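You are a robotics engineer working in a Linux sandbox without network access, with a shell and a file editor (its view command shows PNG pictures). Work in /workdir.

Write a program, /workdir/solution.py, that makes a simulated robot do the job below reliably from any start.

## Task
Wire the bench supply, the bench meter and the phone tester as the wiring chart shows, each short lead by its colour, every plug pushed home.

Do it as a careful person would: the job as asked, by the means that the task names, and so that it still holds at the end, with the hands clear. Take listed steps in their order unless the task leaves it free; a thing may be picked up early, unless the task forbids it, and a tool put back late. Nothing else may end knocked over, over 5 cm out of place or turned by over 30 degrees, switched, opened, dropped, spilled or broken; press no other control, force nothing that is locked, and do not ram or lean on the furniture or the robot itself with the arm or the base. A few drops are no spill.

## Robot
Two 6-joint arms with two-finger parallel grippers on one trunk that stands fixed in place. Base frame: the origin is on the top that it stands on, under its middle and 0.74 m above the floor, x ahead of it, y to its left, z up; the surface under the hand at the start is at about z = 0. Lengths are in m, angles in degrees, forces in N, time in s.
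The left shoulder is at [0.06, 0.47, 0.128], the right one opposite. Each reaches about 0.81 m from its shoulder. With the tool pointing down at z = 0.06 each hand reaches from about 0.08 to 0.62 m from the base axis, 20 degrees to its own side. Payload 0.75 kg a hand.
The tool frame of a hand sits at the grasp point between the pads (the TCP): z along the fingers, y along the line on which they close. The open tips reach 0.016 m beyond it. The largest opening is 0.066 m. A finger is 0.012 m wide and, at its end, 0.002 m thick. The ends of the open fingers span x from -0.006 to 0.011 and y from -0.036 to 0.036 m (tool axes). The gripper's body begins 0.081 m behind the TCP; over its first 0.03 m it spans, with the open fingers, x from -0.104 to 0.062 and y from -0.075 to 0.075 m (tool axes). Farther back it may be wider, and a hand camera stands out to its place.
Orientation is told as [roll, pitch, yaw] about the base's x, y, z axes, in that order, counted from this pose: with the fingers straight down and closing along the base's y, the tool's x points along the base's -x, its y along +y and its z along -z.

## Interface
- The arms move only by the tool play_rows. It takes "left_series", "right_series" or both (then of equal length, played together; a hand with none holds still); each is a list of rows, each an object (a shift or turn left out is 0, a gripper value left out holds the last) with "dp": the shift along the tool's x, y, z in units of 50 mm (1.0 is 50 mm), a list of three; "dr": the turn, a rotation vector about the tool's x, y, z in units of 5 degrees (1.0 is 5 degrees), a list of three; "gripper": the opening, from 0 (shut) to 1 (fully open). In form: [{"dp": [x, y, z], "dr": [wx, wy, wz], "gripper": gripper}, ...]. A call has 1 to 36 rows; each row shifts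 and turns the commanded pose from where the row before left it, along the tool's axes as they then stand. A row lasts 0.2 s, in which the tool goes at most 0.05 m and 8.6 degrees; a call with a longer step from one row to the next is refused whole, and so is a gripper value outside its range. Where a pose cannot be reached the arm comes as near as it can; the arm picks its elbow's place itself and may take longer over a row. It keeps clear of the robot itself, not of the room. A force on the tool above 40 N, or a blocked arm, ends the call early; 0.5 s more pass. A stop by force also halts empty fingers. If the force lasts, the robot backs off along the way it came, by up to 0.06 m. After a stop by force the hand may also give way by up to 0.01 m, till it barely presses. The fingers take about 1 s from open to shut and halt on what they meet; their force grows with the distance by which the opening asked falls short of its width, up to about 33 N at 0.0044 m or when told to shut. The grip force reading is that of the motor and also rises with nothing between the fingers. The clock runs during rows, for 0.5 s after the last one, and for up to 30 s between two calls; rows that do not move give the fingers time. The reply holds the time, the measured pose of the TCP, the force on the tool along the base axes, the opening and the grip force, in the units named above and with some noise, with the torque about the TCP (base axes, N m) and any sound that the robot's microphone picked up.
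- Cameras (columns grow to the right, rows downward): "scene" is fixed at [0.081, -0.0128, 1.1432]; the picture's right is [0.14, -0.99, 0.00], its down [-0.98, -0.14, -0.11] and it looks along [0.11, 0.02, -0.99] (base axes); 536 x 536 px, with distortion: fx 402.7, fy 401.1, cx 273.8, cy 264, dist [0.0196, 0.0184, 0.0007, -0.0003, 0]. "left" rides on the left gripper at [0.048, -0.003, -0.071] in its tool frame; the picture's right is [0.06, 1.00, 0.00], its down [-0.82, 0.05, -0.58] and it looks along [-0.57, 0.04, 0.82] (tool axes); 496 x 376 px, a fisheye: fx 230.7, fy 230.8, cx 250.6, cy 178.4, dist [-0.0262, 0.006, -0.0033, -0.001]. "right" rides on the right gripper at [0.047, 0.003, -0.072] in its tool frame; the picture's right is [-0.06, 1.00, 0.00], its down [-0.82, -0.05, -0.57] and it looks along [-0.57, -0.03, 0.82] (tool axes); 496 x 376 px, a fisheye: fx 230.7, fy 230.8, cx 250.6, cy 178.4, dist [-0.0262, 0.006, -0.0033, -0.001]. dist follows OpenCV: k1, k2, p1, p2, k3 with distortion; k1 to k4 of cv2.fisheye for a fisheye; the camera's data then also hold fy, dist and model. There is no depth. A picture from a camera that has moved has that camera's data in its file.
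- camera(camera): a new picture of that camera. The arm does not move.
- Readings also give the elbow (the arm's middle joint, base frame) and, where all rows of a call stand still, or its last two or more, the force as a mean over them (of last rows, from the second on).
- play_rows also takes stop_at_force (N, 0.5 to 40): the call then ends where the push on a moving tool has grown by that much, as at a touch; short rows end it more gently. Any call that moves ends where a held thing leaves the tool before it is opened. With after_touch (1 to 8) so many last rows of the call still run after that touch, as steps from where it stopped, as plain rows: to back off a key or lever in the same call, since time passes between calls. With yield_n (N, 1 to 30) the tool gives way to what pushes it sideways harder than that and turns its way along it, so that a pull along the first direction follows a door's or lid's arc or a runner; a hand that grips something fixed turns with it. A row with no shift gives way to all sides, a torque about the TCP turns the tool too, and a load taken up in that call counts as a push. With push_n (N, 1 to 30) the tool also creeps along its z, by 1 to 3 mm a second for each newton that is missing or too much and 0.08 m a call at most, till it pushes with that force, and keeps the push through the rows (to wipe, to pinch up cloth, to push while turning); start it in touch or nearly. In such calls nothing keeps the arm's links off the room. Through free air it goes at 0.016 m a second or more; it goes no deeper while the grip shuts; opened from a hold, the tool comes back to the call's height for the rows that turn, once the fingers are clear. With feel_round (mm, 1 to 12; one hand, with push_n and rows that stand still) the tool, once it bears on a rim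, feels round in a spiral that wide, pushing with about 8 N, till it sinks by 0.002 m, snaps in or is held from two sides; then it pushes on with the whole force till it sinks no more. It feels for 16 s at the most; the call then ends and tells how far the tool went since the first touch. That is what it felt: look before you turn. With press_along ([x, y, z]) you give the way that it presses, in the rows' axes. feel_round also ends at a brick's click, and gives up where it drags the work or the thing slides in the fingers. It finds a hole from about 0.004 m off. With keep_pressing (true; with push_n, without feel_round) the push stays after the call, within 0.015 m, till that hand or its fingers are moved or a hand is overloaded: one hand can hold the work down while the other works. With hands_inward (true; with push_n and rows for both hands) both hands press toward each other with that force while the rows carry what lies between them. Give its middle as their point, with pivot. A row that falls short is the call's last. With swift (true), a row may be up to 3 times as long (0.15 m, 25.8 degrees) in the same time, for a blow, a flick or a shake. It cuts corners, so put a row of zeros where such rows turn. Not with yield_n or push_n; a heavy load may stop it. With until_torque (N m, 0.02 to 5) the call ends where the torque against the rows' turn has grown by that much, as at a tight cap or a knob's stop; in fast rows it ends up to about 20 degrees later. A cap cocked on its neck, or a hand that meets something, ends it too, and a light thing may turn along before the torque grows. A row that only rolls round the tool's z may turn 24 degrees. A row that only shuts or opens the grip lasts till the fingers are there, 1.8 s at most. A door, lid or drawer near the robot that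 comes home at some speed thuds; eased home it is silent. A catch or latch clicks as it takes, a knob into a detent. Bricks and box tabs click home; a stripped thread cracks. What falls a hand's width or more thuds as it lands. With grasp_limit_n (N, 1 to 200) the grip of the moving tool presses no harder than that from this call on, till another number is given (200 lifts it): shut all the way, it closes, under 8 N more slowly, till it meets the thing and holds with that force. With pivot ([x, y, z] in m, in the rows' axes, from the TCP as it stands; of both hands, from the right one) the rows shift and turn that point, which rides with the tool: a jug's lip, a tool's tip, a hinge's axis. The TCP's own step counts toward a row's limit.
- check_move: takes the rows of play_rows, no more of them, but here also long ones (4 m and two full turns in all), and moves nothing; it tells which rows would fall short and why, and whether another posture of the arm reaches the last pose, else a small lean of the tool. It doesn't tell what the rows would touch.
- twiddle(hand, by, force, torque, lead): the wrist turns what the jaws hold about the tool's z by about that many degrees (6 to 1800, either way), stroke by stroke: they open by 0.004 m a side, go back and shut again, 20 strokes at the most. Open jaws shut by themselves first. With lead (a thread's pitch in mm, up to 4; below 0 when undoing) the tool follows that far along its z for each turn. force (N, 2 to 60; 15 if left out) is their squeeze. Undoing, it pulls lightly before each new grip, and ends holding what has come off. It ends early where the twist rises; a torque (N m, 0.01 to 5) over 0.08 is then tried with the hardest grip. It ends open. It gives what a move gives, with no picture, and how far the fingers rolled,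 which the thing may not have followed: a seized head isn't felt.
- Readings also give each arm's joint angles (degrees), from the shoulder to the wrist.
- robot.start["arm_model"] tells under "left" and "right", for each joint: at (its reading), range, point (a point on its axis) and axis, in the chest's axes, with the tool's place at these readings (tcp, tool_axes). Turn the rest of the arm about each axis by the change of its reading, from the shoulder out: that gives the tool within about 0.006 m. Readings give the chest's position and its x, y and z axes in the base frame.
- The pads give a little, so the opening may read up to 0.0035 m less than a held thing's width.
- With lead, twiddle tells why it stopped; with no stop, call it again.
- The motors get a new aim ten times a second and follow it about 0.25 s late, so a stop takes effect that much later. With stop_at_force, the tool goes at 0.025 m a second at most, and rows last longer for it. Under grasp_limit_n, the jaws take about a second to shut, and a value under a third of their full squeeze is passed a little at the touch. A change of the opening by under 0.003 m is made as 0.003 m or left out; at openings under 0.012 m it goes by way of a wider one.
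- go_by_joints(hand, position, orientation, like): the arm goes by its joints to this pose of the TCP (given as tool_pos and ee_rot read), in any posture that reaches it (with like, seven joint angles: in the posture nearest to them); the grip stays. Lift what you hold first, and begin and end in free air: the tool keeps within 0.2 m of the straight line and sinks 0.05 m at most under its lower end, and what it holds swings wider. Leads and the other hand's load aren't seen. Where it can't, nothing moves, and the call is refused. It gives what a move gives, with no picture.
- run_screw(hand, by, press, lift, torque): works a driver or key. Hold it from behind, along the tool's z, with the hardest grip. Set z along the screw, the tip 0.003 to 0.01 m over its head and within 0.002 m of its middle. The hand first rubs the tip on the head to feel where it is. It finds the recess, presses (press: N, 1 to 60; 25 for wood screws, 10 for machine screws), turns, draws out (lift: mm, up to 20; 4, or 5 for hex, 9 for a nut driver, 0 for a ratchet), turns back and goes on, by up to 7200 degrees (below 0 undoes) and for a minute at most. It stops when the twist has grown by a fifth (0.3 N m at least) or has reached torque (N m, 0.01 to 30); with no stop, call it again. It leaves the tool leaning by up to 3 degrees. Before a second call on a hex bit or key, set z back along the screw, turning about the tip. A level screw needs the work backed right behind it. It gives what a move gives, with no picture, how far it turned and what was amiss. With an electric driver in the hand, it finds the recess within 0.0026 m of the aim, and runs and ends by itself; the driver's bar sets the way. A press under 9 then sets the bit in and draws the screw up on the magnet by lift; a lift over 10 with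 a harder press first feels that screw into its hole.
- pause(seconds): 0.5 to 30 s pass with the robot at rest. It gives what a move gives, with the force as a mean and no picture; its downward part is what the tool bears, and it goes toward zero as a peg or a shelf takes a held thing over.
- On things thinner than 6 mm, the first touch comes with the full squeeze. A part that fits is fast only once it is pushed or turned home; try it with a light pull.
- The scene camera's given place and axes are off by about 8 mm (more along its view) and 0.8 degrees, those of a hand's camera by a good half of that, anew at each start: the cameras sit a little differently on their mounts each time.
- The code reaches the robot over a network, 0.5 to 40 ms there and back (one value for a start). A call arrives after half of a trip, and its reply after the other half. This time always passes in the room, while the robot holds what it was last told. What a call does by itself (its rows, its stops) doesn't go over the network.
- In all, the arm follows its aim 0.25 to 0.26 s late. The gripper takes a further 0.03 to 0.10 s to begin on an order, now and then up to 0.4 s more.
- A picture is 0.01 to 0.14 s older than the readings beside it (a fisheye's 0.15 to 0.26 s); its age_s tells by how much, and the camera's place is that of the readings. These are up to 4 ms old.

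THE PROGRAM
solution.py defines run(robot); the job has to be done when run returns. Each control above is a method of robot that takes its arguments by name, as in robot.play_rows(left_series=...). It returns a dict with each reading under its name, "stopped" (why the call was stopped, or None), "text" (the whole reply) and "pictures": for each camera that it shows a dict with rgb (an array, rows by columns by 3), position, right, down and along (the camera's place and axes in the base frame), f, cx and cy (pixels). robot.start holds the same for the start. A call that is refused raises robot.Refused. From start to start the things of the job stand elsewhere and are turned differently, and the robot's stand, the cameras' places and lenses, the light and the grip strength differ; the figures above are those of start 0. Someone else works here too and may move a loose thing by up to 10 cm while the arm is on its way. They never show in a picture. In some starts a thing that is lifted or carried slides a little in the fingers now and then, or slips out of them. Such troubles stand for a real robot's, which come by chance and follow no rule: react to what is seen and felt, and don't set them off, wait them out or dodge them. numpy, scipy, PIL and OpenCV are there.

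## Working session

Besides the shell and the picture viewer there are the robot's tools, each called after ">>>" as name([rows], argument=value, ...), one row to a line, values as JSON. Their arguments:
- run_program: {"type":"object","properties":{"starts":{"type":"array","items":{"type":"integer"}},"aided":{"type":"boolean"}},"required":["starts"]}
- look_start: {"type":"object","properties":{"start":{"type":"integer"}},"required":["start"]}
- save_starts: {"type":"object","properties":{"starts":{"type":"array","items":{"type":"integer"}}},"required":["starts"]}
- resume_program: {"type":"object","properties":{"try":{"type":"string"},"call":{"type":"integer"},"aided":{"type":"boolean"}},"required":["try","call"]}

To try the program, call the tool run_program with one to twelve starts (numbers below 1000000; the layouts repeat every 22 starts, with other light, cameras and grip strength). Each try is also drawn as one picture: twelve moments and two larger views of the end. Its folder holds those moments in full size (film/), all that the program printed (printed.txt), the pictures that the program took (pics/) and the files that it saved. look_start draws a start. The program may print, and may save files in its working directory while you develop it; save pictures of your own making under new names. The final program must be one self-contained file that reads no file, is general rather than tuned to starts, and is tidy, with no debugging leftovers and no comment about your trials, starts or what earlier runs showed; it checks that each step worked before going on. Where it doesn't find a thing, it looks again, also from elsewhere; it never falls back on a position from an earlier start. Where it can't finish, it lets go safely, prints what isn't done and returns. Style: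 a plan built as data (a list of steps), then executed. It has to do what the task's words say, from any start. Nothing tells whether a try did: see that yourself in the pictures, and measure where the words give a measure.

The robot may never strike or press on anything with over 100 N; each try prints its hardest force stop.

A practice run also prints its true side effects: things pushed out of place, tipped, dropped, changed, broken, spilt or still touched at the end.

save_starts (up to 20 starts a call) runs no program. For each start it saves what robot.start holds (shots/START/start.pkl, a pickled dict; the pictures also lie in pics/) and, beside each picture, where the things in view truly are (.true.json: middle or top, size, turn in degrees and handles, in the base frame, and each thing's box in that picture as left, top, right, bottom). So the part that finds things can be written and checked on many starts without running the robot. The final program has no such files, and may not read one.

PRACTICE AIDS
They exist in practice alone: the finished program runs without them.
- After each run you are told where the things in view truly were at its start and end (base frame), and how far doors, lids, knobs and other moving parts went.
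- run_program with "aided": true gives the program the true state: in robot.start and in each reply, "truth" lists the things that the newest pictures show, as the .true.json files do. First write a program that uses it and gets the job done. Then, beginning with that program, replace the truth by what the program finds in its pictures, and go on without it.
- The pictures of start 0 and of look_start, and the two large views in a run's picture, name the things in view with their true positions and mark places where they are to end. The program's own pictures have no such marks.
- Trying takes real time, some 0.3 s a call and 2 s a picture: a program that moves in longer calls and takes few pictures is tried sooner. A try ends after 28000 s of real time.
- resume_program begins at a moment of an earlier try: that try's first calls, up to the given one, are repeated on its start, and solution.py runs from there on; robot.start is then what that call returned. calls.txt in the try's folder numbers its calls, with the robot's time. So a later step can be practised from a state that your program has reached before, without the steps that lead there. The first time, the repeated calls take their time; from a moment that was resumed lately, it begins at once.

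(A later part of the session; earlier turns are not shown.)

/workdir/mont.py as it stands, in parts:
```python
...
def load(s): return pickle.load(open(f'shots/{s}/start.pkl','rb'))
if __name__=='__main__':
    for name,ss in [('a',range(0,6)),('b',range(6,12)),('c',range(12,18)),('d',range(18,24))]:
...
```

```bash
cd /workdir; grep -l "phone tester" shots/*/pics/*.true.json | head -3; python3 -c "
import json,glob
for f in sorted(glob.glob('shots/*/pics/*.true.json')):
    for t in json.load(open(f))['things']:
        if t['name']=='phone tester': print(f,t)
" | head -5
cat > base.py <<'E'
import numpy as np, pickle, cv2
from scipy.spatial.transform import Rotation as Rot
R0=np.diag([-1.,1.,-1.])
def rot(r,p,y): return Rot.from_euler('xyz',[r,p,y],degrees=True).as_matrix()@R0
def eul(R): return Rot.from_matrix(R@R0).as_euler('xyz',degrees=True)
LOG=[]
class Arm:
    def __init__(s,robot,side):
        s.robot=robot; s.side=side; s.r=robot.start
        s.p,s.R=s.pose()
    def pose(s): return np.array(s.r[s.side+'_tool_pos']),rot(*s.r[s.side+'_ee_rot'])
    def rows(s,p,R,step=0.03,ang=6,g=None):
        d=np.array(p)-s.p; w=Rot.from_matrix(s.R.T@R).as_rotvec()
        n=max(1,int(np.ceil(max(np.linalg.norm(d)/step,np.degrees(np.linalg.norm(w))/ang))))
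        out=[]
        for i in range(n):
            row={'dp':(s.R.T@d/n/0.05).tolist(),'dr':(np.degrees(w)/n/5).tolist()}
            if g is not None: row['gripper']=g
            out.append(row); s.R=s.R@Rot.from_rotvec(w/n).as_matrix()
        s.p=np.array(p,float)
        return out
    def play(s,rows,tag='',**kw):
        for i in range(0,len(rows),36):
            s.r=s.robot.play_rows(**{s.side+'_series':rows[i:i+36]},**kw)
        p,R=s.pose()
        print(tag,'t',s.r['clock'],'cmd',s.p.round(4),eul(s.R).round(1),'err',((p-s.p)*1000).round(1),(eul(R)-eul(s.R)).round(1),'F',s.r[s.side+'_force'],'w',s.r[s.side+'_gripper_width'],s.r['stopped'],list(s.r.get('pictures',{})))
        LOG.append(dict(tag=tag,cmd=(s.p.copy(),s.R.copy()),r=s.r))
        return s.r
    def go(s,p,R=None,hold=0,g=None,step=0.03,tag='',**kw):
        return s.play(s.rows(p,s.R if R is None else R,step=step,g=g)+[{}]*hold,tag,**kw)
    def pic(s,cam=None,tag=''):
        r=s.robot.camera(camera=cam or s.side)
        LOG.append(dict(tag='pic '+tag,cmd=(s.p.copy(),s.R.copy()),r=r))
        return r
def save(): pickle.dump(LOG,open('log.pkl','wb'))
E
cat base.py > solution.py; cat >> solution.py <<'E'
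def run(robot):
    print([a for a in dir(robot) if not a.startswith('_')])
    a=Arm(robot,'right')
    r=a.go([0.30,-0.17,0.2],rot(0,0,0),hold=2)
    print(r['text']); print(r.keys())
    r=a.pic(); print(r['text']); print(r.keys())
    for i in range(3): a.play([{}]*2)
    for y in (-0.03,-0.16,-0.29):
        a.go([0.34,y,0.07],rot(0,-25,0),hold=3)
        r=a.pic()
        print([t for t in r['truth'] if 'lead' not in t['name'] and 'plug' not in t['name']] if isinstance(r['truth'],list) else r['truth'])
    a.go([0.36,-0.16,0.04],rot(0,-25,0),hold=3); a.pic()
    a.go([0.36,-0.16,0.04],rot(0,-25,0),hold=6,g=0.16); a.pic(); a.pic('scene')
    for d in ([0,1,0],[0,-1,0],[0,0,1],[0,0,-1],[-1,0,0],[1,0,0]):
        for i in range(8):
            a.go(a.p+np.array(d)*0.001,hold=1)
    save()
E
```

```text
shots/1/pics/000_left.true.json
shots/1/pics/000_right.true.json
shots/1/pics/000_scene.true.json
shots/1/pics/000_left.true.json {'name': 'phone tester', 'centre': [0.461, -0.305, 0.047], 'size': [0.116, 0.11, 0.093], 'yaw': -90.0, 'tilt': 0, 'foot_top_z': [0.0, 0.093], 'box': [-1, 100, 13, 148]}
shots/1/pics/000_right.true.json {'name': 'phone tester', 'centre': [0.461, -0.305, 0.047], 'size': [0.116, 0.11, 0.093], 'yaw': -90.0, 'tilt': 0, 'foot_top_z': [0.0, 0.093], 'box': [268, 117, 348, 196]}
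shots/1/pics/000_scene.true.json {'name': 'phone tester', 'centre': [0.461, -0.305, 0.047], 'size': [0.116, 0.11, 0.093], 'yaw': -90.0, 'tilt': 0, 'foot_top_z': [0.0, 0.093], 'box': [317, 170, 367, 221]}
shots/11/pics/000_left.true.json {'name': 'phone tester', 'centre': [0.461, -0.305, 0.047], 'size': [0.116, 0.11, 0.093], 'yaw': -90.0, 'tilt': 0, 'foot_top_z': [0.0, 0.093]}
shots/11/pics/000_right.true.json {'name': 'phone tester', 'centre': [0.461, -0.305, 0.047], 'size': [0.116, 0.11, 0.093], 'yaw': -90.0, 'tilt': 0, 'foot_top_z': [0.0, 0.093], 'box': [287, 126, 371, 213]}Exception ignored on flushing sys.stdout:
BrokenPipeError: [Errno 32] Broken pipe
```

>>> run_program(starts=[0], aided=true)

```text
start 0: the program ran to its end; ended at 61 s after 64 calls; force stops 0; side effects: none; picture: runs/003_start0/film.png
truly, at the start (base frame, m): short yellow lead middle [0.249, -0.005, 0.003]; yellow test plug middle [0.36, 0.031, 0.006], turned -99.0 degrees; yellow test plug middle [0.348, -0.08, 0.006], turned -101.0 degrees; short blue lead middle [0.225, -0.106, 0.003]; blue test plug middle [0.322, -0.034, 0.006], turned -80.0 degrees; blue test plug middle [0.339, -0.145, 0.006], turned -81.0 degrees; short red lead middle [0.189, -0.166, 0.004]; red test plug middle [0.297, -0.112, 0.006], turned -91.0 degrees; red test plug middle [0.295, -0.224, 0.006], turned -91.0 degrees; short black lead middle [0.229, -0.289, 0.003]; black test plug middle [0.349, -0.289, 0.006], turned -118.0 degrees; black test plug middle [0.297, -0.389, 0.006], turned -118.0 degrees; teal sleeve middle [0.326, 0.485, 0.027], turned -78.0 degrees; black cell shell middle [0.221, 0.48, 0.018], turned -82.0 degrees; steel cradle middle [0.326, 0.37, 0.012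], turned -90.0 degrees; orange button middle [0.211, 0.37, 0.006], turned -90.0 degrees
truly, at the end (base frame, m): short yellow lead middle [0.249, -0.005, 0.003]; yellow test plug middle [0.36, 0.031, 0.006], turned -99.0 degrees; yellow test plug middle [0.348, -0.08, 0.006], turned -101.0 degrees; short blue lead middle [0.225, -0.106, 0.003]; blue test plug middle [0.322, -0.034, 0.006], turned -80.0 degrees; blue test plug middle [0.339, -0.145, 0.006], turned -81.0 degrees; short red lead middle [0.189, -0.166, 0.004]; red test plug middle [0.297, -0.112, 0.006], turned -91.0 degrees; red test plug middle [0.295, -0.224, 0.006], turned -91.0 degrees; short black lead middle [0.229, -0.289, 0.003]; black test plug middle [0.349, -0.289, 0.006], turned -118.0 degrees; black test plug middle [0.297, -0.389, 0.006], turned -118.0 degrees; bench supply middle [0.461, -0.17, 0.04], turned -90.0 degrees; bench meter middle [0.461, -0.035, 0.04], turned -90.0 degrees; phone tester middle [0.455, -0.312, 0.047], turned -89.0 degrees; wiring chart middle [0.617, -0.177, 0.14], turned -89.0 degrees
]
 t 43.8 cmd [ 0.36  -0.16   0.043] [  0. -25.   0.] err [-0.6 -1.9 -5.9] [-1.2  0.6  0.4] F [1.1, 1.5, 0.1] w 0.011 None []
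 t 44.7 cmd [ 0.36  -0.16   0.042] [  0. -25.   0.] err [-0.2 -1.6 -4.8] [-1.   0.5  0.2] F [1.9, 3.5, 0.1] w 0.011 None []
 t 45.7 cmd [ 0.36  -0.16   0.041] [  0. -25.   0.] err [-0.1 -1.4 -3.7] [-0.9  0.5  0.2] F [0.5, 2.1, 0.1] w 0.011 None []
 t 46.6 cmd [ 0.36 -0.16  0.04] [  0. -25.   0.] err [ 0.1 -0.8 -2.5] [-0.8  0.4  0.2] F [2.1, 2.9, 0.9] w 0.011 None []
 t 47.5 cmd [ 0.359 -0.16   0.04 ] [  0. -25.   0.] err [ 1.  -1.1 -2.7] [-0.7  0.4 -0. ] F [3.7, 4.7, 1.4] w 0.011 None []
 t 48.4 cmd [ 0.358 -0.16   0.04 ] [  0. -25.   0.] err [ 1.9 -1.2 -2.8] [-0.7  0.4 -0. ] F [3.3, 3.9, -0.2] w 0.011 None []
 t 49.4 cmd [ 0.357 -0.16   0.04 ] [  0. -25.   0.] err [ 1.4 -2.1 -4. ] [-0.9  0.4 -0. ] F [4.1, 5.3, 0.1] w 0.011 None []
 t 50.3 cmd [ 0.356 -0.16   0.04 ] [  0. -25.   0.] err [ 1.2 -2.3 -4.9] [-1.   0.5  0.1] F [4.0, 4.4, -0.3] w 0.011 None []
 t 51.2 cmd [ 0.355 -0.16   0.04 ] [  0. -25.   0.] err [ 1.5 -1.4 -4.8] [-0.9  0.5  0.1] F [4.2, 2.3, -0.3] w 0.011 None []
 t 52.1 cmd [ 0.354 -0.16   0.04 ] [  0. -25.   0.] err [ 1.2 -1.6 -5.5] [-1.   0.5  0.1] F [4.5, 5.3, -0.4] w 0.011 None []
 t 53.0 cmd [ 0.353 -0.16   0.04 ] [  0. -25.   0.] err [ 1.8 -1.5 -5.6] [-1.   0.5  0.1] F [4.9, 4.4, -0.2] w 0.011 None []
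 t 54.0 cmd [ 0.352 -0.16   0.04 ] [  0. -25.   0.] err [ 1.2 -1.6 -6.4] [-1.   0.6  0.1] F [4.3, 5.4, -0.6] w 0.011 None []
 t 54.9 cmd [ 0.353 -0.16   0.04 ] [  0. -25.   0.] err [ 0.1 -1.7 -6.4] [-1.1  0.6  0.1] F [3.2, 4.3, -1.6] w 0.011 None []
 t 55.8 cmd [ 0.354 -0.16   0.04 ] [  0. -25.   0.] err [-1.  -1.8 -6.5] [-1.1  0.6  0.1] F [2.9, 5.0, -0.6] w 0.011 None []
 t 56.7 cmd [ 0.355 -0.16   0.04 ] [  0. -25.   0.] err [-2.  -1.9 -6.5] [-1.1  0.6  0.2] F [0.7, 3.7, -1.9] w 0.011 None []
 t 57.7 cmd [ 0.356 -0.16   0.04 ] [  0. -25.   0.] err [-2.  -2.6 -6.3] [-1.2  0.6  0.4] F [-1.2, -0.1, -2.1] w 0.011 None []
 t 58.6 cmd [ 0.357 -0.16   0.04 ] [  0. -25.   0.] err [-2.  -3.1 -6. ] [-1.2  0.6  0.3] F [-4.1, -2.6, -0.7] w 0.011 None []
 t 59.5 cmd [ 0.358 -0.16   0.04 ] [  0. -25.   0.] err [-2.2 -2.6 -5.3] [-1.1  0.5  0.4] F [-4.0, -4.9, -1.3] w 0.011 None []
 t 60.4 cmd [ 0.359 -0.16   0.04 ] [  0. -25.   0.] err [-2.4 -3.5 -5.2] [-1.2  0.5  0.3] F [-3.6, -3.8, -1.0] w 0.011 None []
 t 61.4 cmd [ 0.36 -0.16  0.04] [  0. -25.   0.] err [-2.1 -2.8 -4.4] [-1.   0.4  0.3] F [-4.2, -4.5, -1.3] w 0.011 None []
```

```bash
cd /workdir; ls runs/003_start0 runs/003_start0/pics; head -c 9000 runs/003_start0/printed.txt; head -5 runs/003_start0/calls.txt | cut -c1-300
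```

```text
runs/003_start0:
calls.txt
film
film.png
log.pkl
pics
printed.txt
solution.py

runs/003_start0/pics:
000_left.json
000_left.png
000_right.json
000_right.png
000_scene.json
000_scene.png
002_right.json
002_right.png
008_right.json
008_right.png
010_right.json
010_right.png
013_right.json
013_right.png
015_right.json
015_right.png
017_right.json
017_right.png
018_scene.json
018_scene.png
['Refused', 'start']
 t 2.7 cmd [ 0.3  -0.17  0.2 ] [-0.  0.  0.] err [-1.6 -3.4 -0.1] [-0.5  0.   0.2] F [-4.8, -7.7, -3.7] w 0.066 None []
clock: 2.7
left_tool_pos: [0.3003, 0.4703, 0.3204]
left_ee_rot: [0.0, 0.4, -0.1]
left_force: [-0.1, 0.6, -0.6]
left_mean force: [-0.21, 0.54, -0.86]
left_wrist_torque: [-0.05, -0.17, -0.03]
left_gripper_width: 0.066
left_grip_force: 0.1
left_joint angles: [-0.1, -19.6, 0.0, 92.2, 0.0, 107.8, -0.2]
left_elbow: [0.0147, 0.4699, 0.431]
right_tool_pos: [0.2984, -0.1734, 0.1999]
right_ee_rot: [-0.5, 0.0, 0.2]
right_force: [-4.8, -7.7, -3.7]
right_mean force: [-5.21, -6.95, -2.82]
right_wrist_torque: [-0.17, 0.23, 0.04]
right_gripper_width: 0.066
right_grip_force: 0.1
right_joint angles: [51.3, 4.5, 0.0, 89.8, -0.2, 86.1, 51.1]
right_elbow: [0.112, -0.405, 0.4222]
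right joints allow a turn about the tool's z of: [120.0, -220.0]
chest position: [0.0001, -0.0, 0.1281]
chest axes: [[1.0, 0.0, 0.0], [0.0, 1.0, 0.0], [0.0, 0.0, 1.0]]
dict_keys(['stopped', 'text', 'clock', 'left_tool_pos', 'left_ee_rot', 'left_force', 'left_mean force', 'left_wrist_torque', 'left_gripper_width', 'left_grip_force', 'left_joint angles', 'left_elbow', 'right_tool_pos', 'right_ee_rot', 'right_force', 'right_mean force', 'right_wrist_torque', 'right_gripper_width', 'right_grip_force', 'right_joint angles', 'right_elbow', "right joints allow a turn about the tool's z of", 'chest position', 'chest axes', 'truth', 'pictures'])
taken
dict_keys(['stopped', 'text', 'taken', 'truth', 'pictures'])
 t 3.7 cmd [ 0.3  -0.17  0.2 ] [-0.  0.  0.] err [-1.5 -3.2  0.1] [-0.5  0.   0.2] F [-4.4, -6.6, -2.2] w 0.066 None []
 t 4.6 cmd [ 0.3  -0.17  0.2 ] [-0.  0.  0.] err [-1.4 -3.   0.2] [-0.4  0.   0.2] F [-4.2, -6.3, -0.8] w 0.066 None []
 t 5.5 cmd [ 0.3  -0.17  0.2 ] [-0.  0.  0.] err [-1.  -2.7  0.1] [-0.4  0.   0.2] F [-4.6, -6.2, -1.7] w 0.066 None []
 t 8.1 cmd [ 0.34 -0.03  0.07] [  0. -25.   0.] err [ 2.1 -4.2 -1.4] [-0.8  0.2  0.1] F [-4.3, -9.9, -0.1] w 0.066 None []
[{'name': 'bench meter', 'centre': [0.461, -0.035, 0.04], 'size': [0.116, 0.11, 0.08], 'yaw': -90.0, 'tilt': 0, 'foot_top_z': [0.0, 0.08]}, {'name': 'bench supply', 'centre': [0.461, -0.17, 0.04], 'size': [0.116, 0.11, 0.08], 'yaw': -90.0, 'tilt': 0, 'foot_top_z': [0.0, 0.08]}, {'name': 'rusty cell', 'centre': [0.334, 0.19, 0.038], 'size': [0.018, 0.018, 0.065], 'yaw': -90.0, 'tilt': 0, 'foot_top_z': [0.005, 0.07]}, {'name': 'green cell', 'centre': [0.377, 0.19, 0.038], 'size': [0.018, 0.018, 0.065], 'yaw': -90.0, 'tilt': 0, 'foot_top_z': [0.005, 0.07]}]
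 t 10.2 cmd [ 0.34 -0.16  0.07] [  0. -25.   0.] err [ -1.6  -1.4 -11.3] [-1.7  0.9  0.4] F [5.0, 9.9, -2.0] w 0.066 None []
[{'name': 'bench supply', 'centre': [0.461, -0.17, 0.04], 'size': [0.116, 0.11, 0.08], 'yaw': -90.0, 'tilt': 0, 'foot_top_z': [0.0, 0.08]}, {'name': 'bench meter', 'centre': [0.461, -0.035, 0.04], 'size': [0.116, 0.11, 0.08], 'yaw': -90.0, 'tilt': 0, 'foot_top_z': [0.0, 0.08]}, {'name': 'phone tester', 'centre': [0.455, -0.312, 0.047], 'size': [0.116, 0.11, 0.093], 'yaw': -89.0, 'tilt': 0, 'foot_top_z': [0.0, 0.093]}, {'name': 'wiring chart', 'centre': [0.617, -0.177, 0.14], 'size': [0.42, 0.155, 0.279], 'yaw': -89.0, 'tilt': 0, 'foot_top_z': [0.0, 0.279]}]
 t 12.3 cmd [ 0.34 -0.29  0.07] [  0. -25.   0.] err [-0.4 -0.8 -5.9] [-1.1  0.8  0.3] F [5.5, 7.1, -3.5] w 0.066 None []
[{'name': 'phone tester', 'centre': [0.455, -0.312, 0.047], 'size': [0.116, 0.11, 0.093], 'yaw': -89.0, 'tilt': 0, 'foot_top_z': [0.0, 0.093]}, {'name': 'bench supply', 'centre': [0.461, -0.17, 0.04], 'size': [0.116, 0.11, 0.08], 'yaw': -90.0, 'tilt': 0, 'foot_top_z': [0.0, 0.08]}, {'name': 'bench meter', 'centre': [0.461, -0.035, 0.04], 'size': [0.116, 0.11, 0.08], 'yaw': -90.0, 'tilt': 0, 'foot_top_z': [0.0, 0.08]}, {'name': 'teal sleeve', 'centre': [0.326, 0.485, 0.027], 'size': [0.05, 0.05, 0.054], 'yaw': -78.0, 'tilt': 0, 'foot_top_z': [0.0, 0.054]}]
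 t 14.5 cmd [ 0.36 -0.16  0.04] [  0. -25.   0.] err [ 0.3 -3.4  1.1] [-0.3  0.   0. ] F [-3.6, -7.6, 1.5] w 0.066 None []
 t 17.0 cmd [ 0.36 -0.16  0.04] [  0. -25.   0.] err [ 0.3 -2.8  1.2] [-0.3  0.   0. ] F [-3.8, -5.9, 2.1] w 0.011 None []
 t 18.0 cmd [ 0.36  -0.159  0.04 ] [  0. -25.   0.] err [ 0.4 -3.6  1.2] [-0.3  0.   0. ] F [-4.7, -6.9, 1.4] w 0.011 None []
 t 18.9 cmd [ 0.36  -0.158  0.04 ] [  0. -25.   0.] err [ 0.6 -3.8  1.4] [-0.3  0.   0. ] F [-4.1, -7.5, 0.3] w 0.011 None []
 t 19.8 cmd [ 0.36  -0.157  0.04 ] [  0. -25.   0.] err [ 0.4 -3.4  1.5] [-0.3 -0.1 -0. ] F [-4.5, -8.2, 0.3] w 0.011 None []
 t 20.7 cmd [ 0.36  -0.156  0.04 ] [  0. -25.   0.] err [ 0.5 -3.2  1.6] [-0.3  0.   0.1] F [-4.4, -7.1, 0.7] w 0.011 None []
 t 21.7 cmd [ 0.36  -0.155  0.04 ] [  0. -25.   0.] err [ 0.7 -3.2  1.2] [-0.3  0.   0.1] F [-4.2, -7.8, -0.2] w 0.011 None []
 t 22.6 cmd [ 0.36  -0.154  0.04 ] [  0. -25.   0.] err [ 0.3 -3.   1. ] [-0.3  0.   0.1] F [-4.4, -8.7, 0.8] w 0.011 None []
 t 23.5 cmd [ 0.36  -0.153  0.04 ] [  0. -25.   0.] err [ 0.2 -3.1  0.3] [-0.3  0.   0.1] F [-3.9, -7.4, 0.5] w 0.011 None []
 t 24.4 cmd [ 0.36  -0.152  0.04 ] [  0. -25.   0.] err [ 0.2 -2.9  0.6] [-0.3  0.   0.1] F [-3.5, -6.6, 1.3] w 0.011 None []
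 t 25.4 cmd [ 0.36  -0.153  0.04 ] [  0. -25.   0.] err [ 0.2 -1.7  0.5] [-0.3  0.   0.1] F [-2.6, -4.0, 2.4] w 0.011 None []
 t 26.3 cmd [ 0.36  -0.154  0.04 ] [  0. -25.   0.] err [ 0.2 -0.7  0.5] [-0.3  0.   0.1] F [-1.9, -2.7, 1.5] w 0.011 None []
 t 27.2 cmd [ 0.36  -0.155  0.04 ] [  0. -25.   0.] err [0.2 0.3 0.3] [-0.3  0.   0.1] F [-1.2, 0.3, 1.9] w 0.011 None []
 t 28.1 cmd [ 0.36  -0.156  0.04 ] [  0. -25.   0.] err [0.3 1.3 0.2] [-0.3  0.   0.1] F [1.1, 2.2, 3.1] w 0.011 None []
 t 29.1 cmd [ 0.36  -0.157  0.04 ] [  0. -25.   0.] err [ 0.3  1.3 -0.6] [-0.3  0.1  0.1] F [1.0, 3.1, 3.1] w 0.011 None []
 t 30.0 cmd [ 0.36  -0.158  0.04 ] [  0. -25.   0.] err [ 0.1  0.6 -1.8] [-0.5  0.2 -0. ] F [3.0, 4.1, 3.1] w 0.011 None []
 t 30.9 cmd [ 0.36  -0.159  0.04 ] [  0. -25.   0.] err [-0.3 -0.4 -3.2] [-0.7  0.3 -0. ] F [1.5, 4.6, 0.9] w 0.011 None []
 t 31.8 cmd [ 0.36 -0.16  0.04] [  0. -25.   0.] err [ 0.3 -0.1 -3.4] [-0.7  0.4 -0.1] F [2.1, 5.4, 0.8] w 0.011 None []
 t 32.7 cmd [ 0.36  -0.16   0.041] [  0. -25.   0.] err [ 0.2 -0.3 -4.5] [-0.7  0.4 -0. ] F [3.3, 5.3, 0.3] w 0.011 None []
 t 33.7 cmd [ 0.36  -0.16   0.042] [  0. -25.   0.] err [ 0.2 -0.5 -5.5] [-0.7  0.4  0.1] F [3.2, 4.2, -2.3] w 0.011 None []
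 t 34.6 cmd [ 0.36  -0.16   0.043] [  0. -25.   0.] err [ 0.1 -0.6 -6.6] [-0.8  0.4  0.2] F [3.4, 4.3, -1.8] w 0.011 None []
 t 35.5 cmd [ 0.36  -0.16   0.044] [  0. -25.   0.] err [-0.3 -0.9 -7.9] [-0.9  0.5  0.2] F [3.7, 3.8, -2.1] w 0.011 None []
 t 36.4 cmd [ 0.36  -0.16   0.045] [  0. -25.   0.] err [-0.5 -2.  -9. ] [-1.2  0.6  0.3] F [2.3, 2.1, -4.4] w 0.011 None []
 t 37.4 cmd [ 0.36  -0.16   0.046] [  0. -25.   0.] err [ -0.8  -2.4 -10. ] [-1.3  0.7  0.3] F [1.7, 3.6, -4.9] w 0.011 None []
 t 38.3 cmd [ 0.36  -0.16   0.047] [  0. -25.   0.] err [ -1.3  -2.6 -11. ] [-1.4  0.8  0.4] F [1.8, 2.4, -5.1] w 0.011 None []
 t 39.2 cmd [ 0.36  -0.16   0.048] [  0. -25.   0.] err [ -1.3  -2.6 -11.8] [-1.4  0.8  0.4] F [2.0, 2.8, -3.9] w 0.011 None []
 t 40.1 cmd [ 0.36  -0.16   0.047] [  0. -25.   0.] err [ -1.3  -2.6 -10.6] [-1.4  0.8  0.4] F [2.0, 2.2, -4.9] w 0.011 None []
 t 41.0 cmd [ 0.36  -0.16   0.046] [  0. -25.   0.] err [-1.1 -2.7 -9.3] [-1.4  0.8  0.3] F [2.5, 4.7, -3.9] w 0.011 None []
 t 42.0 cmd [ 0.36  -0.16   0.045] [  0. -25.   0.] err [-1.1 -2.7 -8.2] [-1.4  0.8  0.3] F [2.3, 3.2, -2.3] w 0.011 None []
 t 42.9 cmd [ 0.36  -0.16   0.044] [  0. -25.   0.] err [-0.9 -2.2 -7.1] [-1.2  0.7  0.3] F [1.4, 3.3, -0.7] w 0.011 None []
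 t 43.8 cmd [ 0.36  -0.16   0.043] [  0. -25.   0.] err [-0.6 -1.9 -5.9] [-1.2  0.6  0.4] F [1.1, 1.5, 0.1] w 0.011 None []
 t 44.7 cmd [ 0.36  -0.16   0.042] [  0. -25.   0.] err [-0.2 -1.6 -4.8] [-1.   0.5  0.2] F [1.9, 3.5, 0.1] w 0.011 None []
 t 45.7 cmd [ 0.36  -0.16   0.041] [  0. -25.   0.] err [-0.1 -1.4 -3.7] [-0.9  0.5  0.2] F [0.5, 2.1, 0.1] w 0.011 None []
 t 46.6 cmd [ 0.36 -0.16  0.04] [  0. -25.   0.] err [ 0.1 -0.8 -2.5] [-0.8  0.4  0.2] F [2.1, 2.9, 0.9] w 0.011 None []
 t 47.5 cmd [ 0.359 -0.16   0.04 ] [  0. -25.   0.] err [ 1.  -1.1 -2.7] [-0.7  0.4 -0. ] F [3.7, 4.7, 1.4] w 0.011 None []
 t 48.4 cmd [ 0.358 -0.16   0.04 ] [  0. -25.   0.] err [ 1.9 -1.2 -2.8] [-0.7  0.4 -0. ] F [3.3, 3.9, -0.2] w 0.011 None []
 t 49.4 cmd [ 0.357 -0.16   0.04 ] [  0. -25.   0.] err [ 1.4 -2.1 -4. ] [-0.9  0.4 -0. ] F [4.1, 5.3, 0.1] w 0.011 None []
 t 50.3 cmd [ 0.356 -0.16   0.04 ] [  0. -25.   0.] err [ 1.2 -2.3 -4.9] [-1.   0.5  0.1] F [4.0, 4.4, -0.3] w 0.011 None []
 t 51.2 cmd [ 0.355 -0.16   0.04 ] [  0. -25.   0.] err [ 1.5 -1.4 -4.8] [-0.9  0.5  0.1] F [4.2, 2.3, -0.3] w 0.011 None []
 t 52.1 cmd [ 0.354 -0.16   0.04 ] [  0. -25.   0.] err [ 1.2 -1.6 -5.5] [-1.   0.5  0.1] F [4.5, 5.3, -0.4] w 0.011 None []
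 t 53.0 cmd [ 0.353 -0.16   0.04 ] [  0. -25.   0.] err [ 1.8 -1.5 -1 2.7 s play_rows
2 2.8 s camera
3 3.7 s play_rows
4 4.6 s play_rows
5 5.5 s play_rows
```

```bash
cd /workdir; cat > show.py <<'E'
import sys,cv2,numpy as np,glob
def grid(ims,cols):
    h=max(i.shape[0] for i in ims); w=max(i.shape[1] for i in ims)
    ims=[cv2.copyMakeBorder(i,0,h-i.shape[0],0,w-i.shape[1],0) for i in ims]
    while len(ims)%cols: ims.append(np.zeros_like(ims[0]))
    return np.vstack([np.hstack(ims[i:i+cols]) for i in range(0,len(ims),cols)])
if __name__=='__main__':
    run=glob.glob(f'runs/{int(sys.argv[1]):03d}_*')[0]; sc=float(sys.argv[2]); cols=int(sys.argv[3]); ims=[]
    for n in sys.argv[4:]:
        f=sorted(glob.glob(f'{run}/pics/{int(n):03d}_*.png'))[0]; im=cv2.imread(f)
        if 'scene' not in f: im=im[::-1,::-1]
        im=cv2.resize(im,None,fx=sc,fy=sc,interpolation=cv2.INTER_CUBIC); cv2.putText(im,n,(5,20),0,0.7,(0,255,0),2); ims.append(im)
    cv2.imwrite('v/o.png',grid(ims,cols))
E
python3 show.py 3 1.6 2 8 13 15 17
```

```text
(no output)
```

View /workdir/v/o.png

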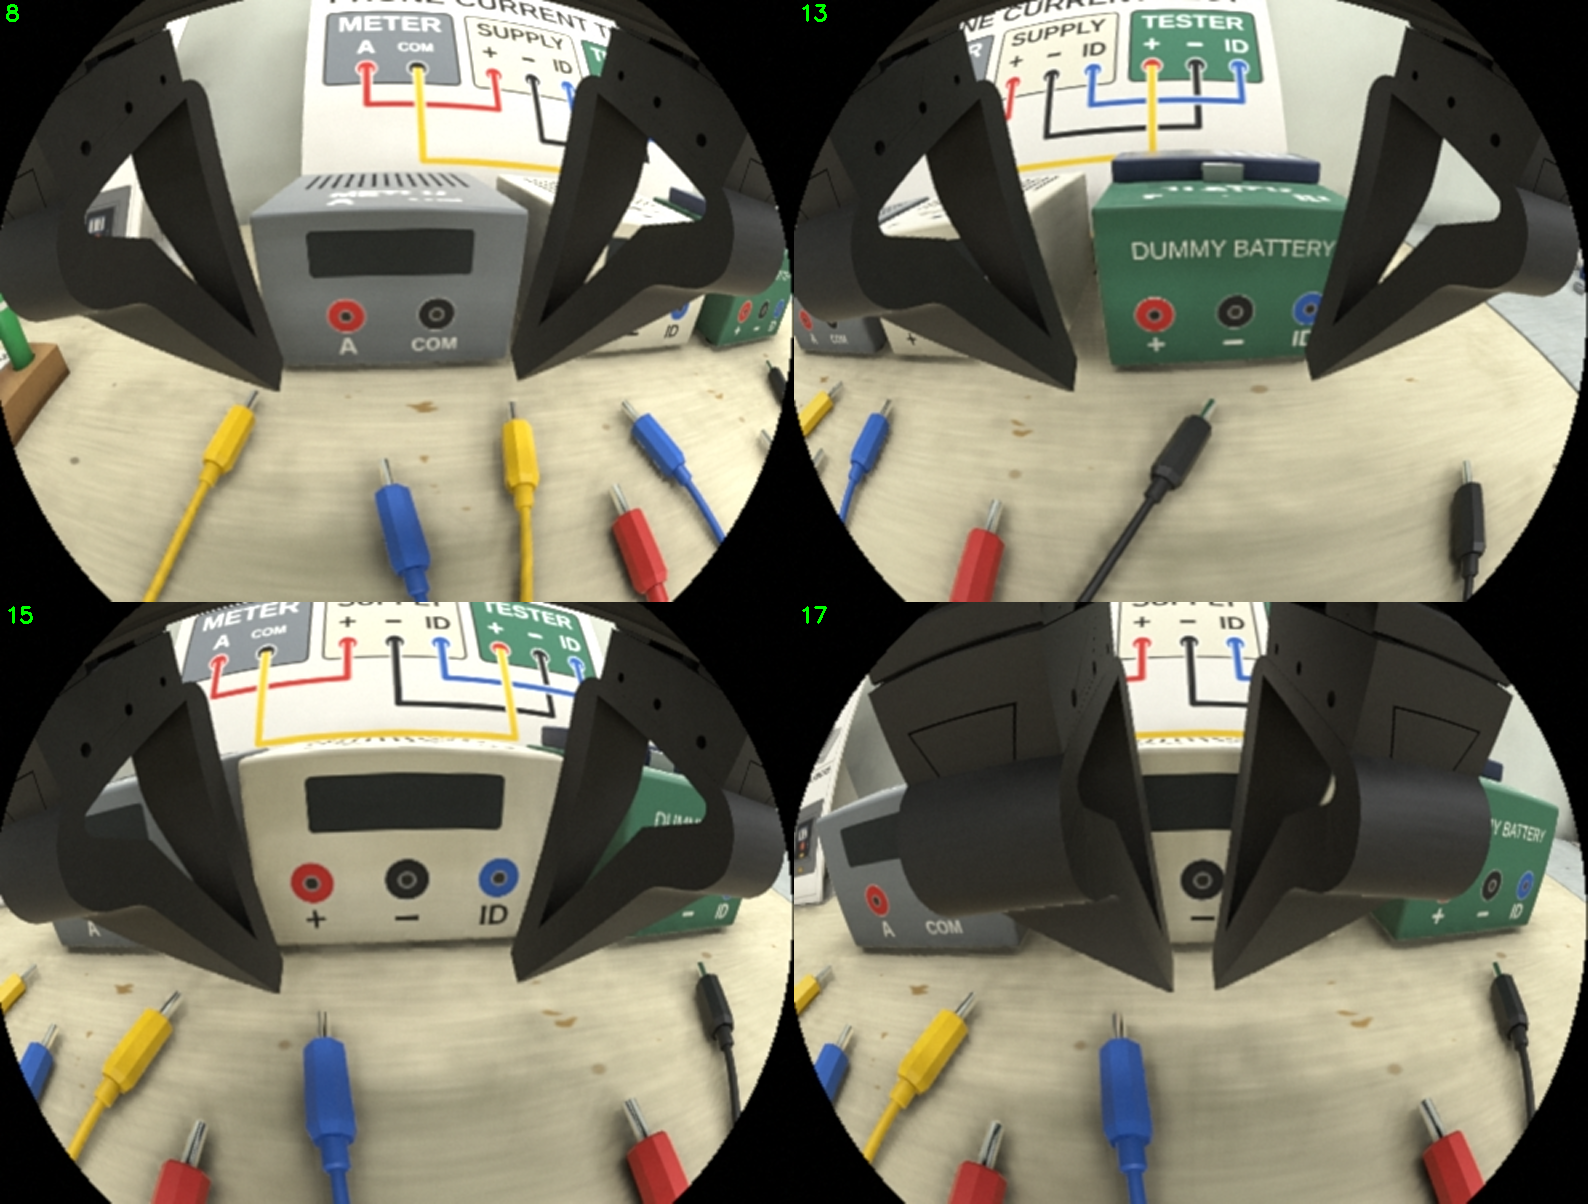

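```bash
cd /workdir; python3 -c "
import cv2,numpy as np
im=cv2.imread('runs/003_start0/pics/015_right.png')[::-1,::-1]
a=cv2.resize(im[85:225,140:360],None,fx=6,fy=6,interpolation=cv2.INTER_CUBIC)
b=cv2.resize(im[240:376,185:230],None,fx=6,fy=6,interpolation=cv2.INTER_CUBIC)
b=cv2.copyMakeBorder(b,0,24,0,0,0)
cv2.imwrite('v/o.png',np.hstack([a,b]))
"
```

```text
(no output)
```

View /workdir/v/o.png

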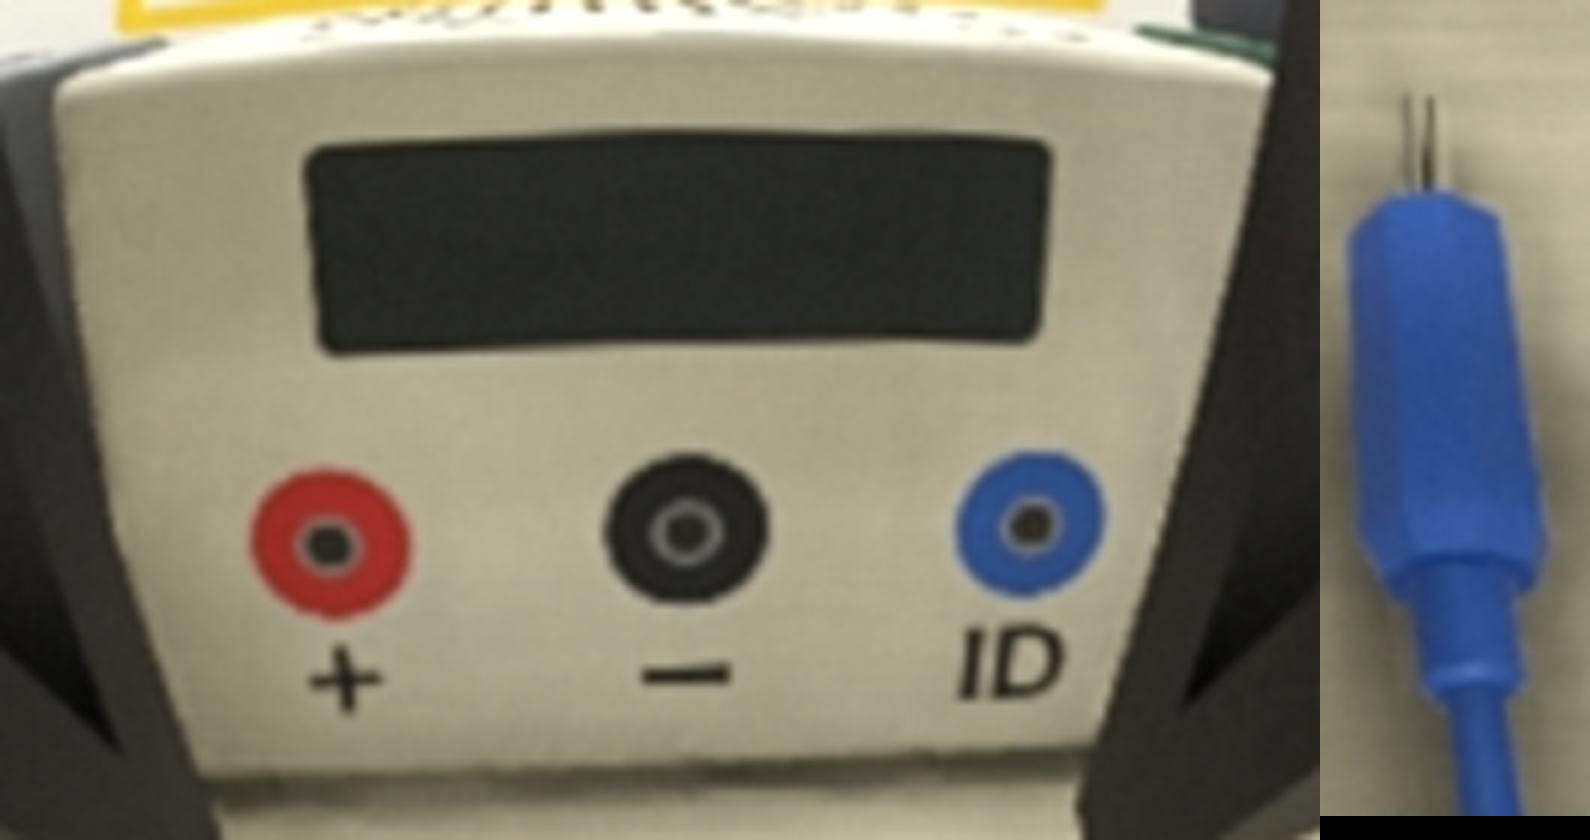

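```bash
cd /workdir; cat base.py > solution.py; cat >> solution.py <<'E'
import builtins
def run(robot):
    global print
    print=lambda *a,**k:None
    a=Arm(robot,'right')
    rng=np.random.default_rng(1)
    a.go([0.28,-0.17,0.22],rot(0,0,0),hold=3); a.pic()
    a.go([0.28,-0.17,0.22],rot(0,20,0),hold=3); a.pic()
    a.go([0.28,-0.17,0.14],rot(0,-10,0),hold=3); a.pic()
    for y in (-0.035,-0.17,-0.305):
        a.go([0.33,y,0.06],rot(0,-25,0),hold=3); a.pic()
        a.go([0.36,y,0.045],rot(0,-25,0),hold=3); a.pic()
    for i in range(24):
        y=rng.uniform(-0.42,0.06); yaw=np.clip((-0.17-y)*150,-35,35)*rng.uniform(0,1)+rng.uniform(-15,15)
        a.go([rng.uniform(0.24,0.35),y,rng.uniform(0.05,0.12)],rot(rng.uniform(-8,8),rng.uniform(-30,0),yaw),hold=3); a.pic()
    c=np.array([0.35,-0.17,0.055])
    for d in ([0,1,0],[0,-1,0],[0,0,1],[0,0,-1],[-1,0,0],[1,0,0]):
        a.go(c+np.array(d)*0.015,rot(0,-25,0),hold=1); a.go(c,hold=3); a.pic()
    for e in ((8,-25,0),(-8,-25,0),(0,-17,0),(0,-33,0),(0,-25,8),(0,-25,-8)):
        a.go(c,rot(*e),hold=1); a.go(c,rot(0,-25,0),hold=3); a.pic()
    save()
E
```

```text
(no output)
```

>>> run_program(starts=[1,2,7], aided=true)

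```text
start 1: the program ran to its end; ended at 111 s after 102 calls; force stops 0; side effects: none; picture: runs/004_start1/film.png
truly, at the start (base frame, m): short yellow lead middle [0.171, 0.103, 0.003]; yellow test plug middle [0.291, 0.112, 0.006], turned -113.0 degrees; yellow test plug middle [0.247, 0.009, 0.006], turned -113.0 degrees; short blue lead middle [0.209, -0.039, 0.003]; blue test plug middle [0.333, -0.046, 0.006], turned -124.0 degrees; blue test plug middle [0.27, -0.139, 0.006], turned -124.0 degrees; short red lead middle [0.203, -0.214, 0.003]; red test plug middle [0.323, -0.199, 0.006], turned -110.0 degrees; red test plug middle [0.284, -0.304, 0.006], turned -110.0 degrees; short black lead middle [0.215, -0.297, 0.003]; black test plug middle [0.327, -0.254, 0.006], turned -97.0 degrees; black test plug middle [0.314, -0.365, 0.006], turned -97.0 degrees; teal sleeve middle [0.326, 0.485, 0.027], turned -78.0 degrees; power bank leaflet middle [0.575, 0.37, 0.133], turned -90.0 degrees; phone tester middle [0.461, -0.305, 0.047], turned -90.0 degrees; steel cradle middle [0.326, 0.37, 0.012], turned -90.0 degrees
truly, at the end (base frame, m): short yellow lead middle [0.171, 0.103, 0.003]; yellow test plug middle [0.291, 0.112, 0.006], turned -113.0 degrees; yellow test plug middle [0.247, 0.009, 0.006], turned -113.0 degrees; short blue lead middle [0.209, -0.039, 0.003]; blue test plug middle [0.333, -0.046, 0.006], turned -124.0 degrees; blue test plug middle [0.27, -0.139, 0.006], turned -124.0 degrees; short red lead middle [0.203, -0.214, 0.003]; red test plug middle [0.323, -0.199, 0.006], turned -110.0 degrees; red test plug middle [0.284, -0.304, 0.006], turned -110.0 degrees; short black lead middle [0.215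, -0.297, 0.003]; black test plug middle [0.327, -0.254, 0.006], turned -97.0 degrees; black test plug middle [0.314, -0.365, 0.006], turned -97.0 degrees; bench supply middle [0.461, -0.17, 0.04], turned -90.0 degrees; bench meter middle [0.447, -0.037, 0.04], turned -90.0 degrees; phone tester middle [0.461, -0.305, 0.047], turned -90.0 degrees; wiring chart middle [0.615, -0.182, 0.14], turned -89.0 degrees

start 2: the program ran to its end; ended at 110 s after 102 calls; force stops 0; side effects: none; picture: runs/004_start2/film.png
truly, at the start (base frame, m): short yellow lead middle [0.221, 0.036, 0.003]; yellow test plug middle [0.309, 0.117, 0.006], turned -75.0 degrees; yellow test plug middle [0.338, 0.009, 0.006], turned -75.0 degrees; short blue lead middle [0.214, -0.1, 0.003]; blue test plug middle [0.32, -0.042, 0.006], turned -89.0 degrees; blue test plug middle [0.322, -0.154, 0.006], turned -89.0 degrees; short red lead middle [0.196, -0.246, 0.003]; red test plug middle [0.307, -0.197, 0.006], turned -94.0 degrees; red test plug middle [0.299, -0.309, 0.006], turned -94.0 degrees; short black lead middle [0.226, -0.33, 0.003]; black test plug middle [0.334, -0.276, 0.006], turned -91.0 degrees; black test plug middle [0.332, -0.388, 0.006], turned -91.0 degrees; teal sleeve middle [0.326, 0.485, 0.027], turned -78.0 degrees; power bank leaflet middle [0.575, 0.37, 0.133], turned -90.0 degrees; phone tester middle [0.44, -0.307, 0.047], turned -92.0 degrees; steel cradle middle [0.326, 0.37, 0.012], turned -90.0 degrees
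truly, at the end (base frame, m): short yellow lead middle [0.221, 0.036, 0.003]; yellow test plug middle [0.309, 0.117, 0.006], turned -75.0 degrees; yellow test plug middle [0.338, 0.009, 0.006], turned -75.0 degrees; short blue lead middle [0.214, -0.1, 0.003]; blue test plug middle [0.32, -0.042, 0.006], turned -89.0 degrees; blue test plug middle [0.322, -0.154, 0.006], turned -89.0 degrees; short red lead middle [0.196, -0.246, 0.003]; red test plug middle [0.307, -0.197, 0.006], turned -94.0 degrees; red test plug middle [0.299, -0.309, 0.006], turned -94.0 degrees; short black lead middle [0.226, -0.33, 0.003]; black test plug middle [0.334, -0.276, 0.006], turned -91.0 degrees; black test plug middle [0.332, -0.388, 0.006], turned -91.0 degrees; bench supply middle [0.461, -0.17, 0.04], turned -90.0 degrees; phone tester middle [0.44, -0.307, 0.047], turned -92.0 degrees; bench meter middle [0.455, -0.036, 0.04], turned -92.0 degrees; teal sleeve middle [0.326, 0.485, 0.027], turned -78.0 degrees

start 7: the program ran to its end; ended at 110 s after 102 calls; force stops 0; side effects: none; picture: runs/004_start7/film.png
truly, at the start (base frame, m): short yellow lead middle [0.194, 0.017, 0.003]; yellow test plug middle [0.314, 0.028, 0.006], turned -113.0 degrees; yellow test plug middle [0.271, -0.076, 0.006], turned -113.0 degrees; short blue lead middle [0.183, -0.197, 0.003]; blue test plug middle [0.281, -0.127, 0.006], turned -82.0 degrees; blue test plug middle [0.296, -0.238, 0.006], turned -83.0 degrees; short red lead middle [0.201, -0.26, 0.003]; red test plug middle [0.29, -0.177, 0.006], turned -72.0 degrees; red test plug middle [0.318, -0.286, 0.006], turned -76.0 degrees; short black lead middle [0.312, -0.464, 0.003]; black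 test plug middle [0.416, -0.402, 0.006], turned -87.0 degrees; black test plug middle [0.422, -0.514, 0.006], turned -87.0 degrees; teal sleeve middle [0.326, 0.485, 0.027], turned -78.0 degrees; black cell shell middle [0.221, 0.48, 0.018], turned -82.0 degrees; steel cradle middle [0.326, 0.37, 0.012], turned -90.0 degrees; phone tester middle [0.46, -0.309, 0.047], turned -88.0 degrees
truly, at the end (base frame, m): short yellow lead middle [0.194, 0.017, 0.003]; yellow test plug middle [0.314, 0.028, 0.006], turned -113.0 degrees; yellow test plug middle [0.271, -0.076, 0.006], turned -113.0 degrees; short blue lead middle [0.183, -0.197, 0.003]; blue test plug middle [0.281, -0.127, 0.006], turned -82.0 degrees; blue test plug middle [0.296, -0.238, 0.006], turned -83.0 degrees; short red lead middle [0.201, -0.26, 0.003]; red test plug middle [0.29, -0.177, 0.006], turned -72.0 degrees; red test plug middle [0.318, -0.286, 0.006], turned -76.0 degrees; short black lead middle [0.312, -0.464, 0.003]; black test plug middle [0.416, -0.402, 0.006], turned -87.0 degrees; black test plug middle [0.422, -0.514, 0.006], turned -87.0 degrees; bench supply middle [0.45, -0.17, 0.04], turned -90.0 degrees; bench meter middle [0.443, -0.036, 0.04], turned -91.0 degrees; phone tester middle [0.46, -0.309, 0.047], turned -88.0 degrees; wiring chart middle [0.62, -0.17, 0.14], turned -90.0 degrees
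```

```bash
cd /workdir; cat > geo.py <<'E'
import numpy as np, cv2, pickle, glob
from scipy.spatial.transform import Rotation as Rot
from scipy.optimize import least_squares
from scipy import ndimage as ndi
def proj(pic,P):
    P=np.asarray(P,float); r=np.hypot(P[...,0],P[...,1])+1e-12; t=np.arctan2(r,P[...,2]); k=pic['dist']; t2=t*t
    d=t*(1+t2*(k[0]+t2*(k[1]+t2*(k[2]+t2*k[3]))))/r
    return np.stack([pic['cx']+pic['f']*d*P[...,0],pic['cy']+pic['fy']*d*P[...,1]],-1)
def unproj(pic,uv):
    uv=np.asarray(uv,float); x=(uv[...,0]-pic['cx'])/pic['f']; y=(uv[...,1]-pic['cy'])/pic['fy']; d=np.hypot(x,y)+1e-12; k=pic['dist']; t=d.copy()
    for _ in range(8):
        t2=t*t; t=d/(1+t2*(k[0]+t2*(k[1]+t2*(k[2]+t2*k[3]))))
    s=np.sin(t)/d
    return np.stack([x*s,y*s,np.cos(t)],-1)
def campose(pic): 
    R=np.stack([pic['right'],pic['down'],pic['along']],1); return Rot.from_matrix(R).as_matrix(),np.array(pic['position'])
def sample(img,uv):
    uv=np.asarray(uv,np.float32); sh=uv.shape[:-1]
    u=uv.reshape(-1,sh[-1],2) if len(sh)>1 else uv[None]
    return cv2.remap(img,u[...,0],u[...,1],cv2.INTER_CUBIC).reshape(sh+img.shape[2:])
def loadlog(n,s=None): return pickle.load(open(glob.glob(f'runs/{n:03d}_start{"*" if s is None else s}/log.pkl')[0],'rb'))
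E
cat > t1.py <<'E'
from geo import *
L=[l['r']['pictures']['right'] for l in loadlog(3) if 'right' in l['r']['pictures']]
print(len(L))
pic=L[4]
z=np.array([[56,95],[1275,75],[205,778],[1095,748]],float)
# bottom corners hidden: use edges
def orig(z): 
    q=(np.array(z,float)+.5)/6-.5+[140,85]; return np.array([495,375])-q
left=orig([[58,150],[80,350],[112,530]]); right=orig([[1268,120],[1250,230]]); bot=orig([[220,777],[650,768],[1080,748]]); top=orig([[200,60],[690,38],[1150,55]])
R,p=campose(pic)
def onface(x,uv):
    Rc=Rot.from_rotvec(x[:3]).as_matrix()@R; pc=p+x[3:]; d=unproj(pic,uv)@Rc.T; return pc+d*((0.406-pc[0])/d[:,:1])
rings=orig([[329,544],[687,531],[1031,524]])
def f(x):
    r=onface(x,rings)
    return np.r_[onface(x,left)[:,1]+0.17-0.058,onface(x,right)[:,1]+0.17+0.058,onface(x,bot)[:,2],onface(x,top)[:,2]-0.08,r[1,1]+0.17,r[0,1]+r[2,1]+0.34,r[0,2]-r[2,2]]*1000
s=least_squares(f,np.zeros(6)); print(np.degrees(s.x[:3]),s.x[3:],s.fun.round(1))
print(onface(s.x,rings)); print(onface(s.x,orig([[305,200],[318,320],[1050,180],[1042,310],[680,131],[680,342],[604,531],[770,531],[687,453],[687,605]])))
E
python3 t1.py; python3 - <<'E'
import sys; sys.path.insert(0,'/workdir')
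from geo import *; from show import grid
L=[l['r']['pictures']['right']['rgb'][::-1,::-1,::-1] for l in loadlog(4,1) if 'right' in l['r']['pictures']]
L2=[l['r']['pictures']['right']['rgb'][::-1,::-1,::-1] for l in loadlog(4,7) if 'right' in l['r']['pictures']]
L3=[l['r']['pictures']['right']['rgb'][::-1,::-1,::-1] for l in loadlog(4,2) if 'right' in l['r']['pictures']]
cv2.imwrite('v/o.png',grid(L[:3]+L2[3:6]+L3[6:9],3))
E
```

```text
6
[-0.49957161  3.491157   -0.0259491 ] [-0.00542603  0.00205619  0.00916944] [-0.1  0.8  0.9  0.3  0.7  0.8 -0.  -0.2 -0.1 -0.6  0.1 -0.4 -1.1  0.2]
[[ 0.406      -0.13401683  0.02996385]
 [ 0.406      -0.17042727  0.02982719]
 [ 0.406      -0.20706839  0.02979152]]
[[ 0.406      -0.13527525  0.06577551]
 [ 0.406      -0.13544693  0.05393942]
 [ 0.406      -0.20475625  0.06694034]
 [ 0.406      -0.20527889  0.05363503]
 [ 0.406      -0.16943315  0.07073968]
 [ 0.406      -0.16953834  0.05016899]
 [ 0.406      -0.16202627  0.0301338 ]
 [ 0.406      -0.17893768  0.02955854]
 [ 0.406      -0.17032268  0.03850806]
 [ 0.406      -0.1705451   0.02111283]]
```

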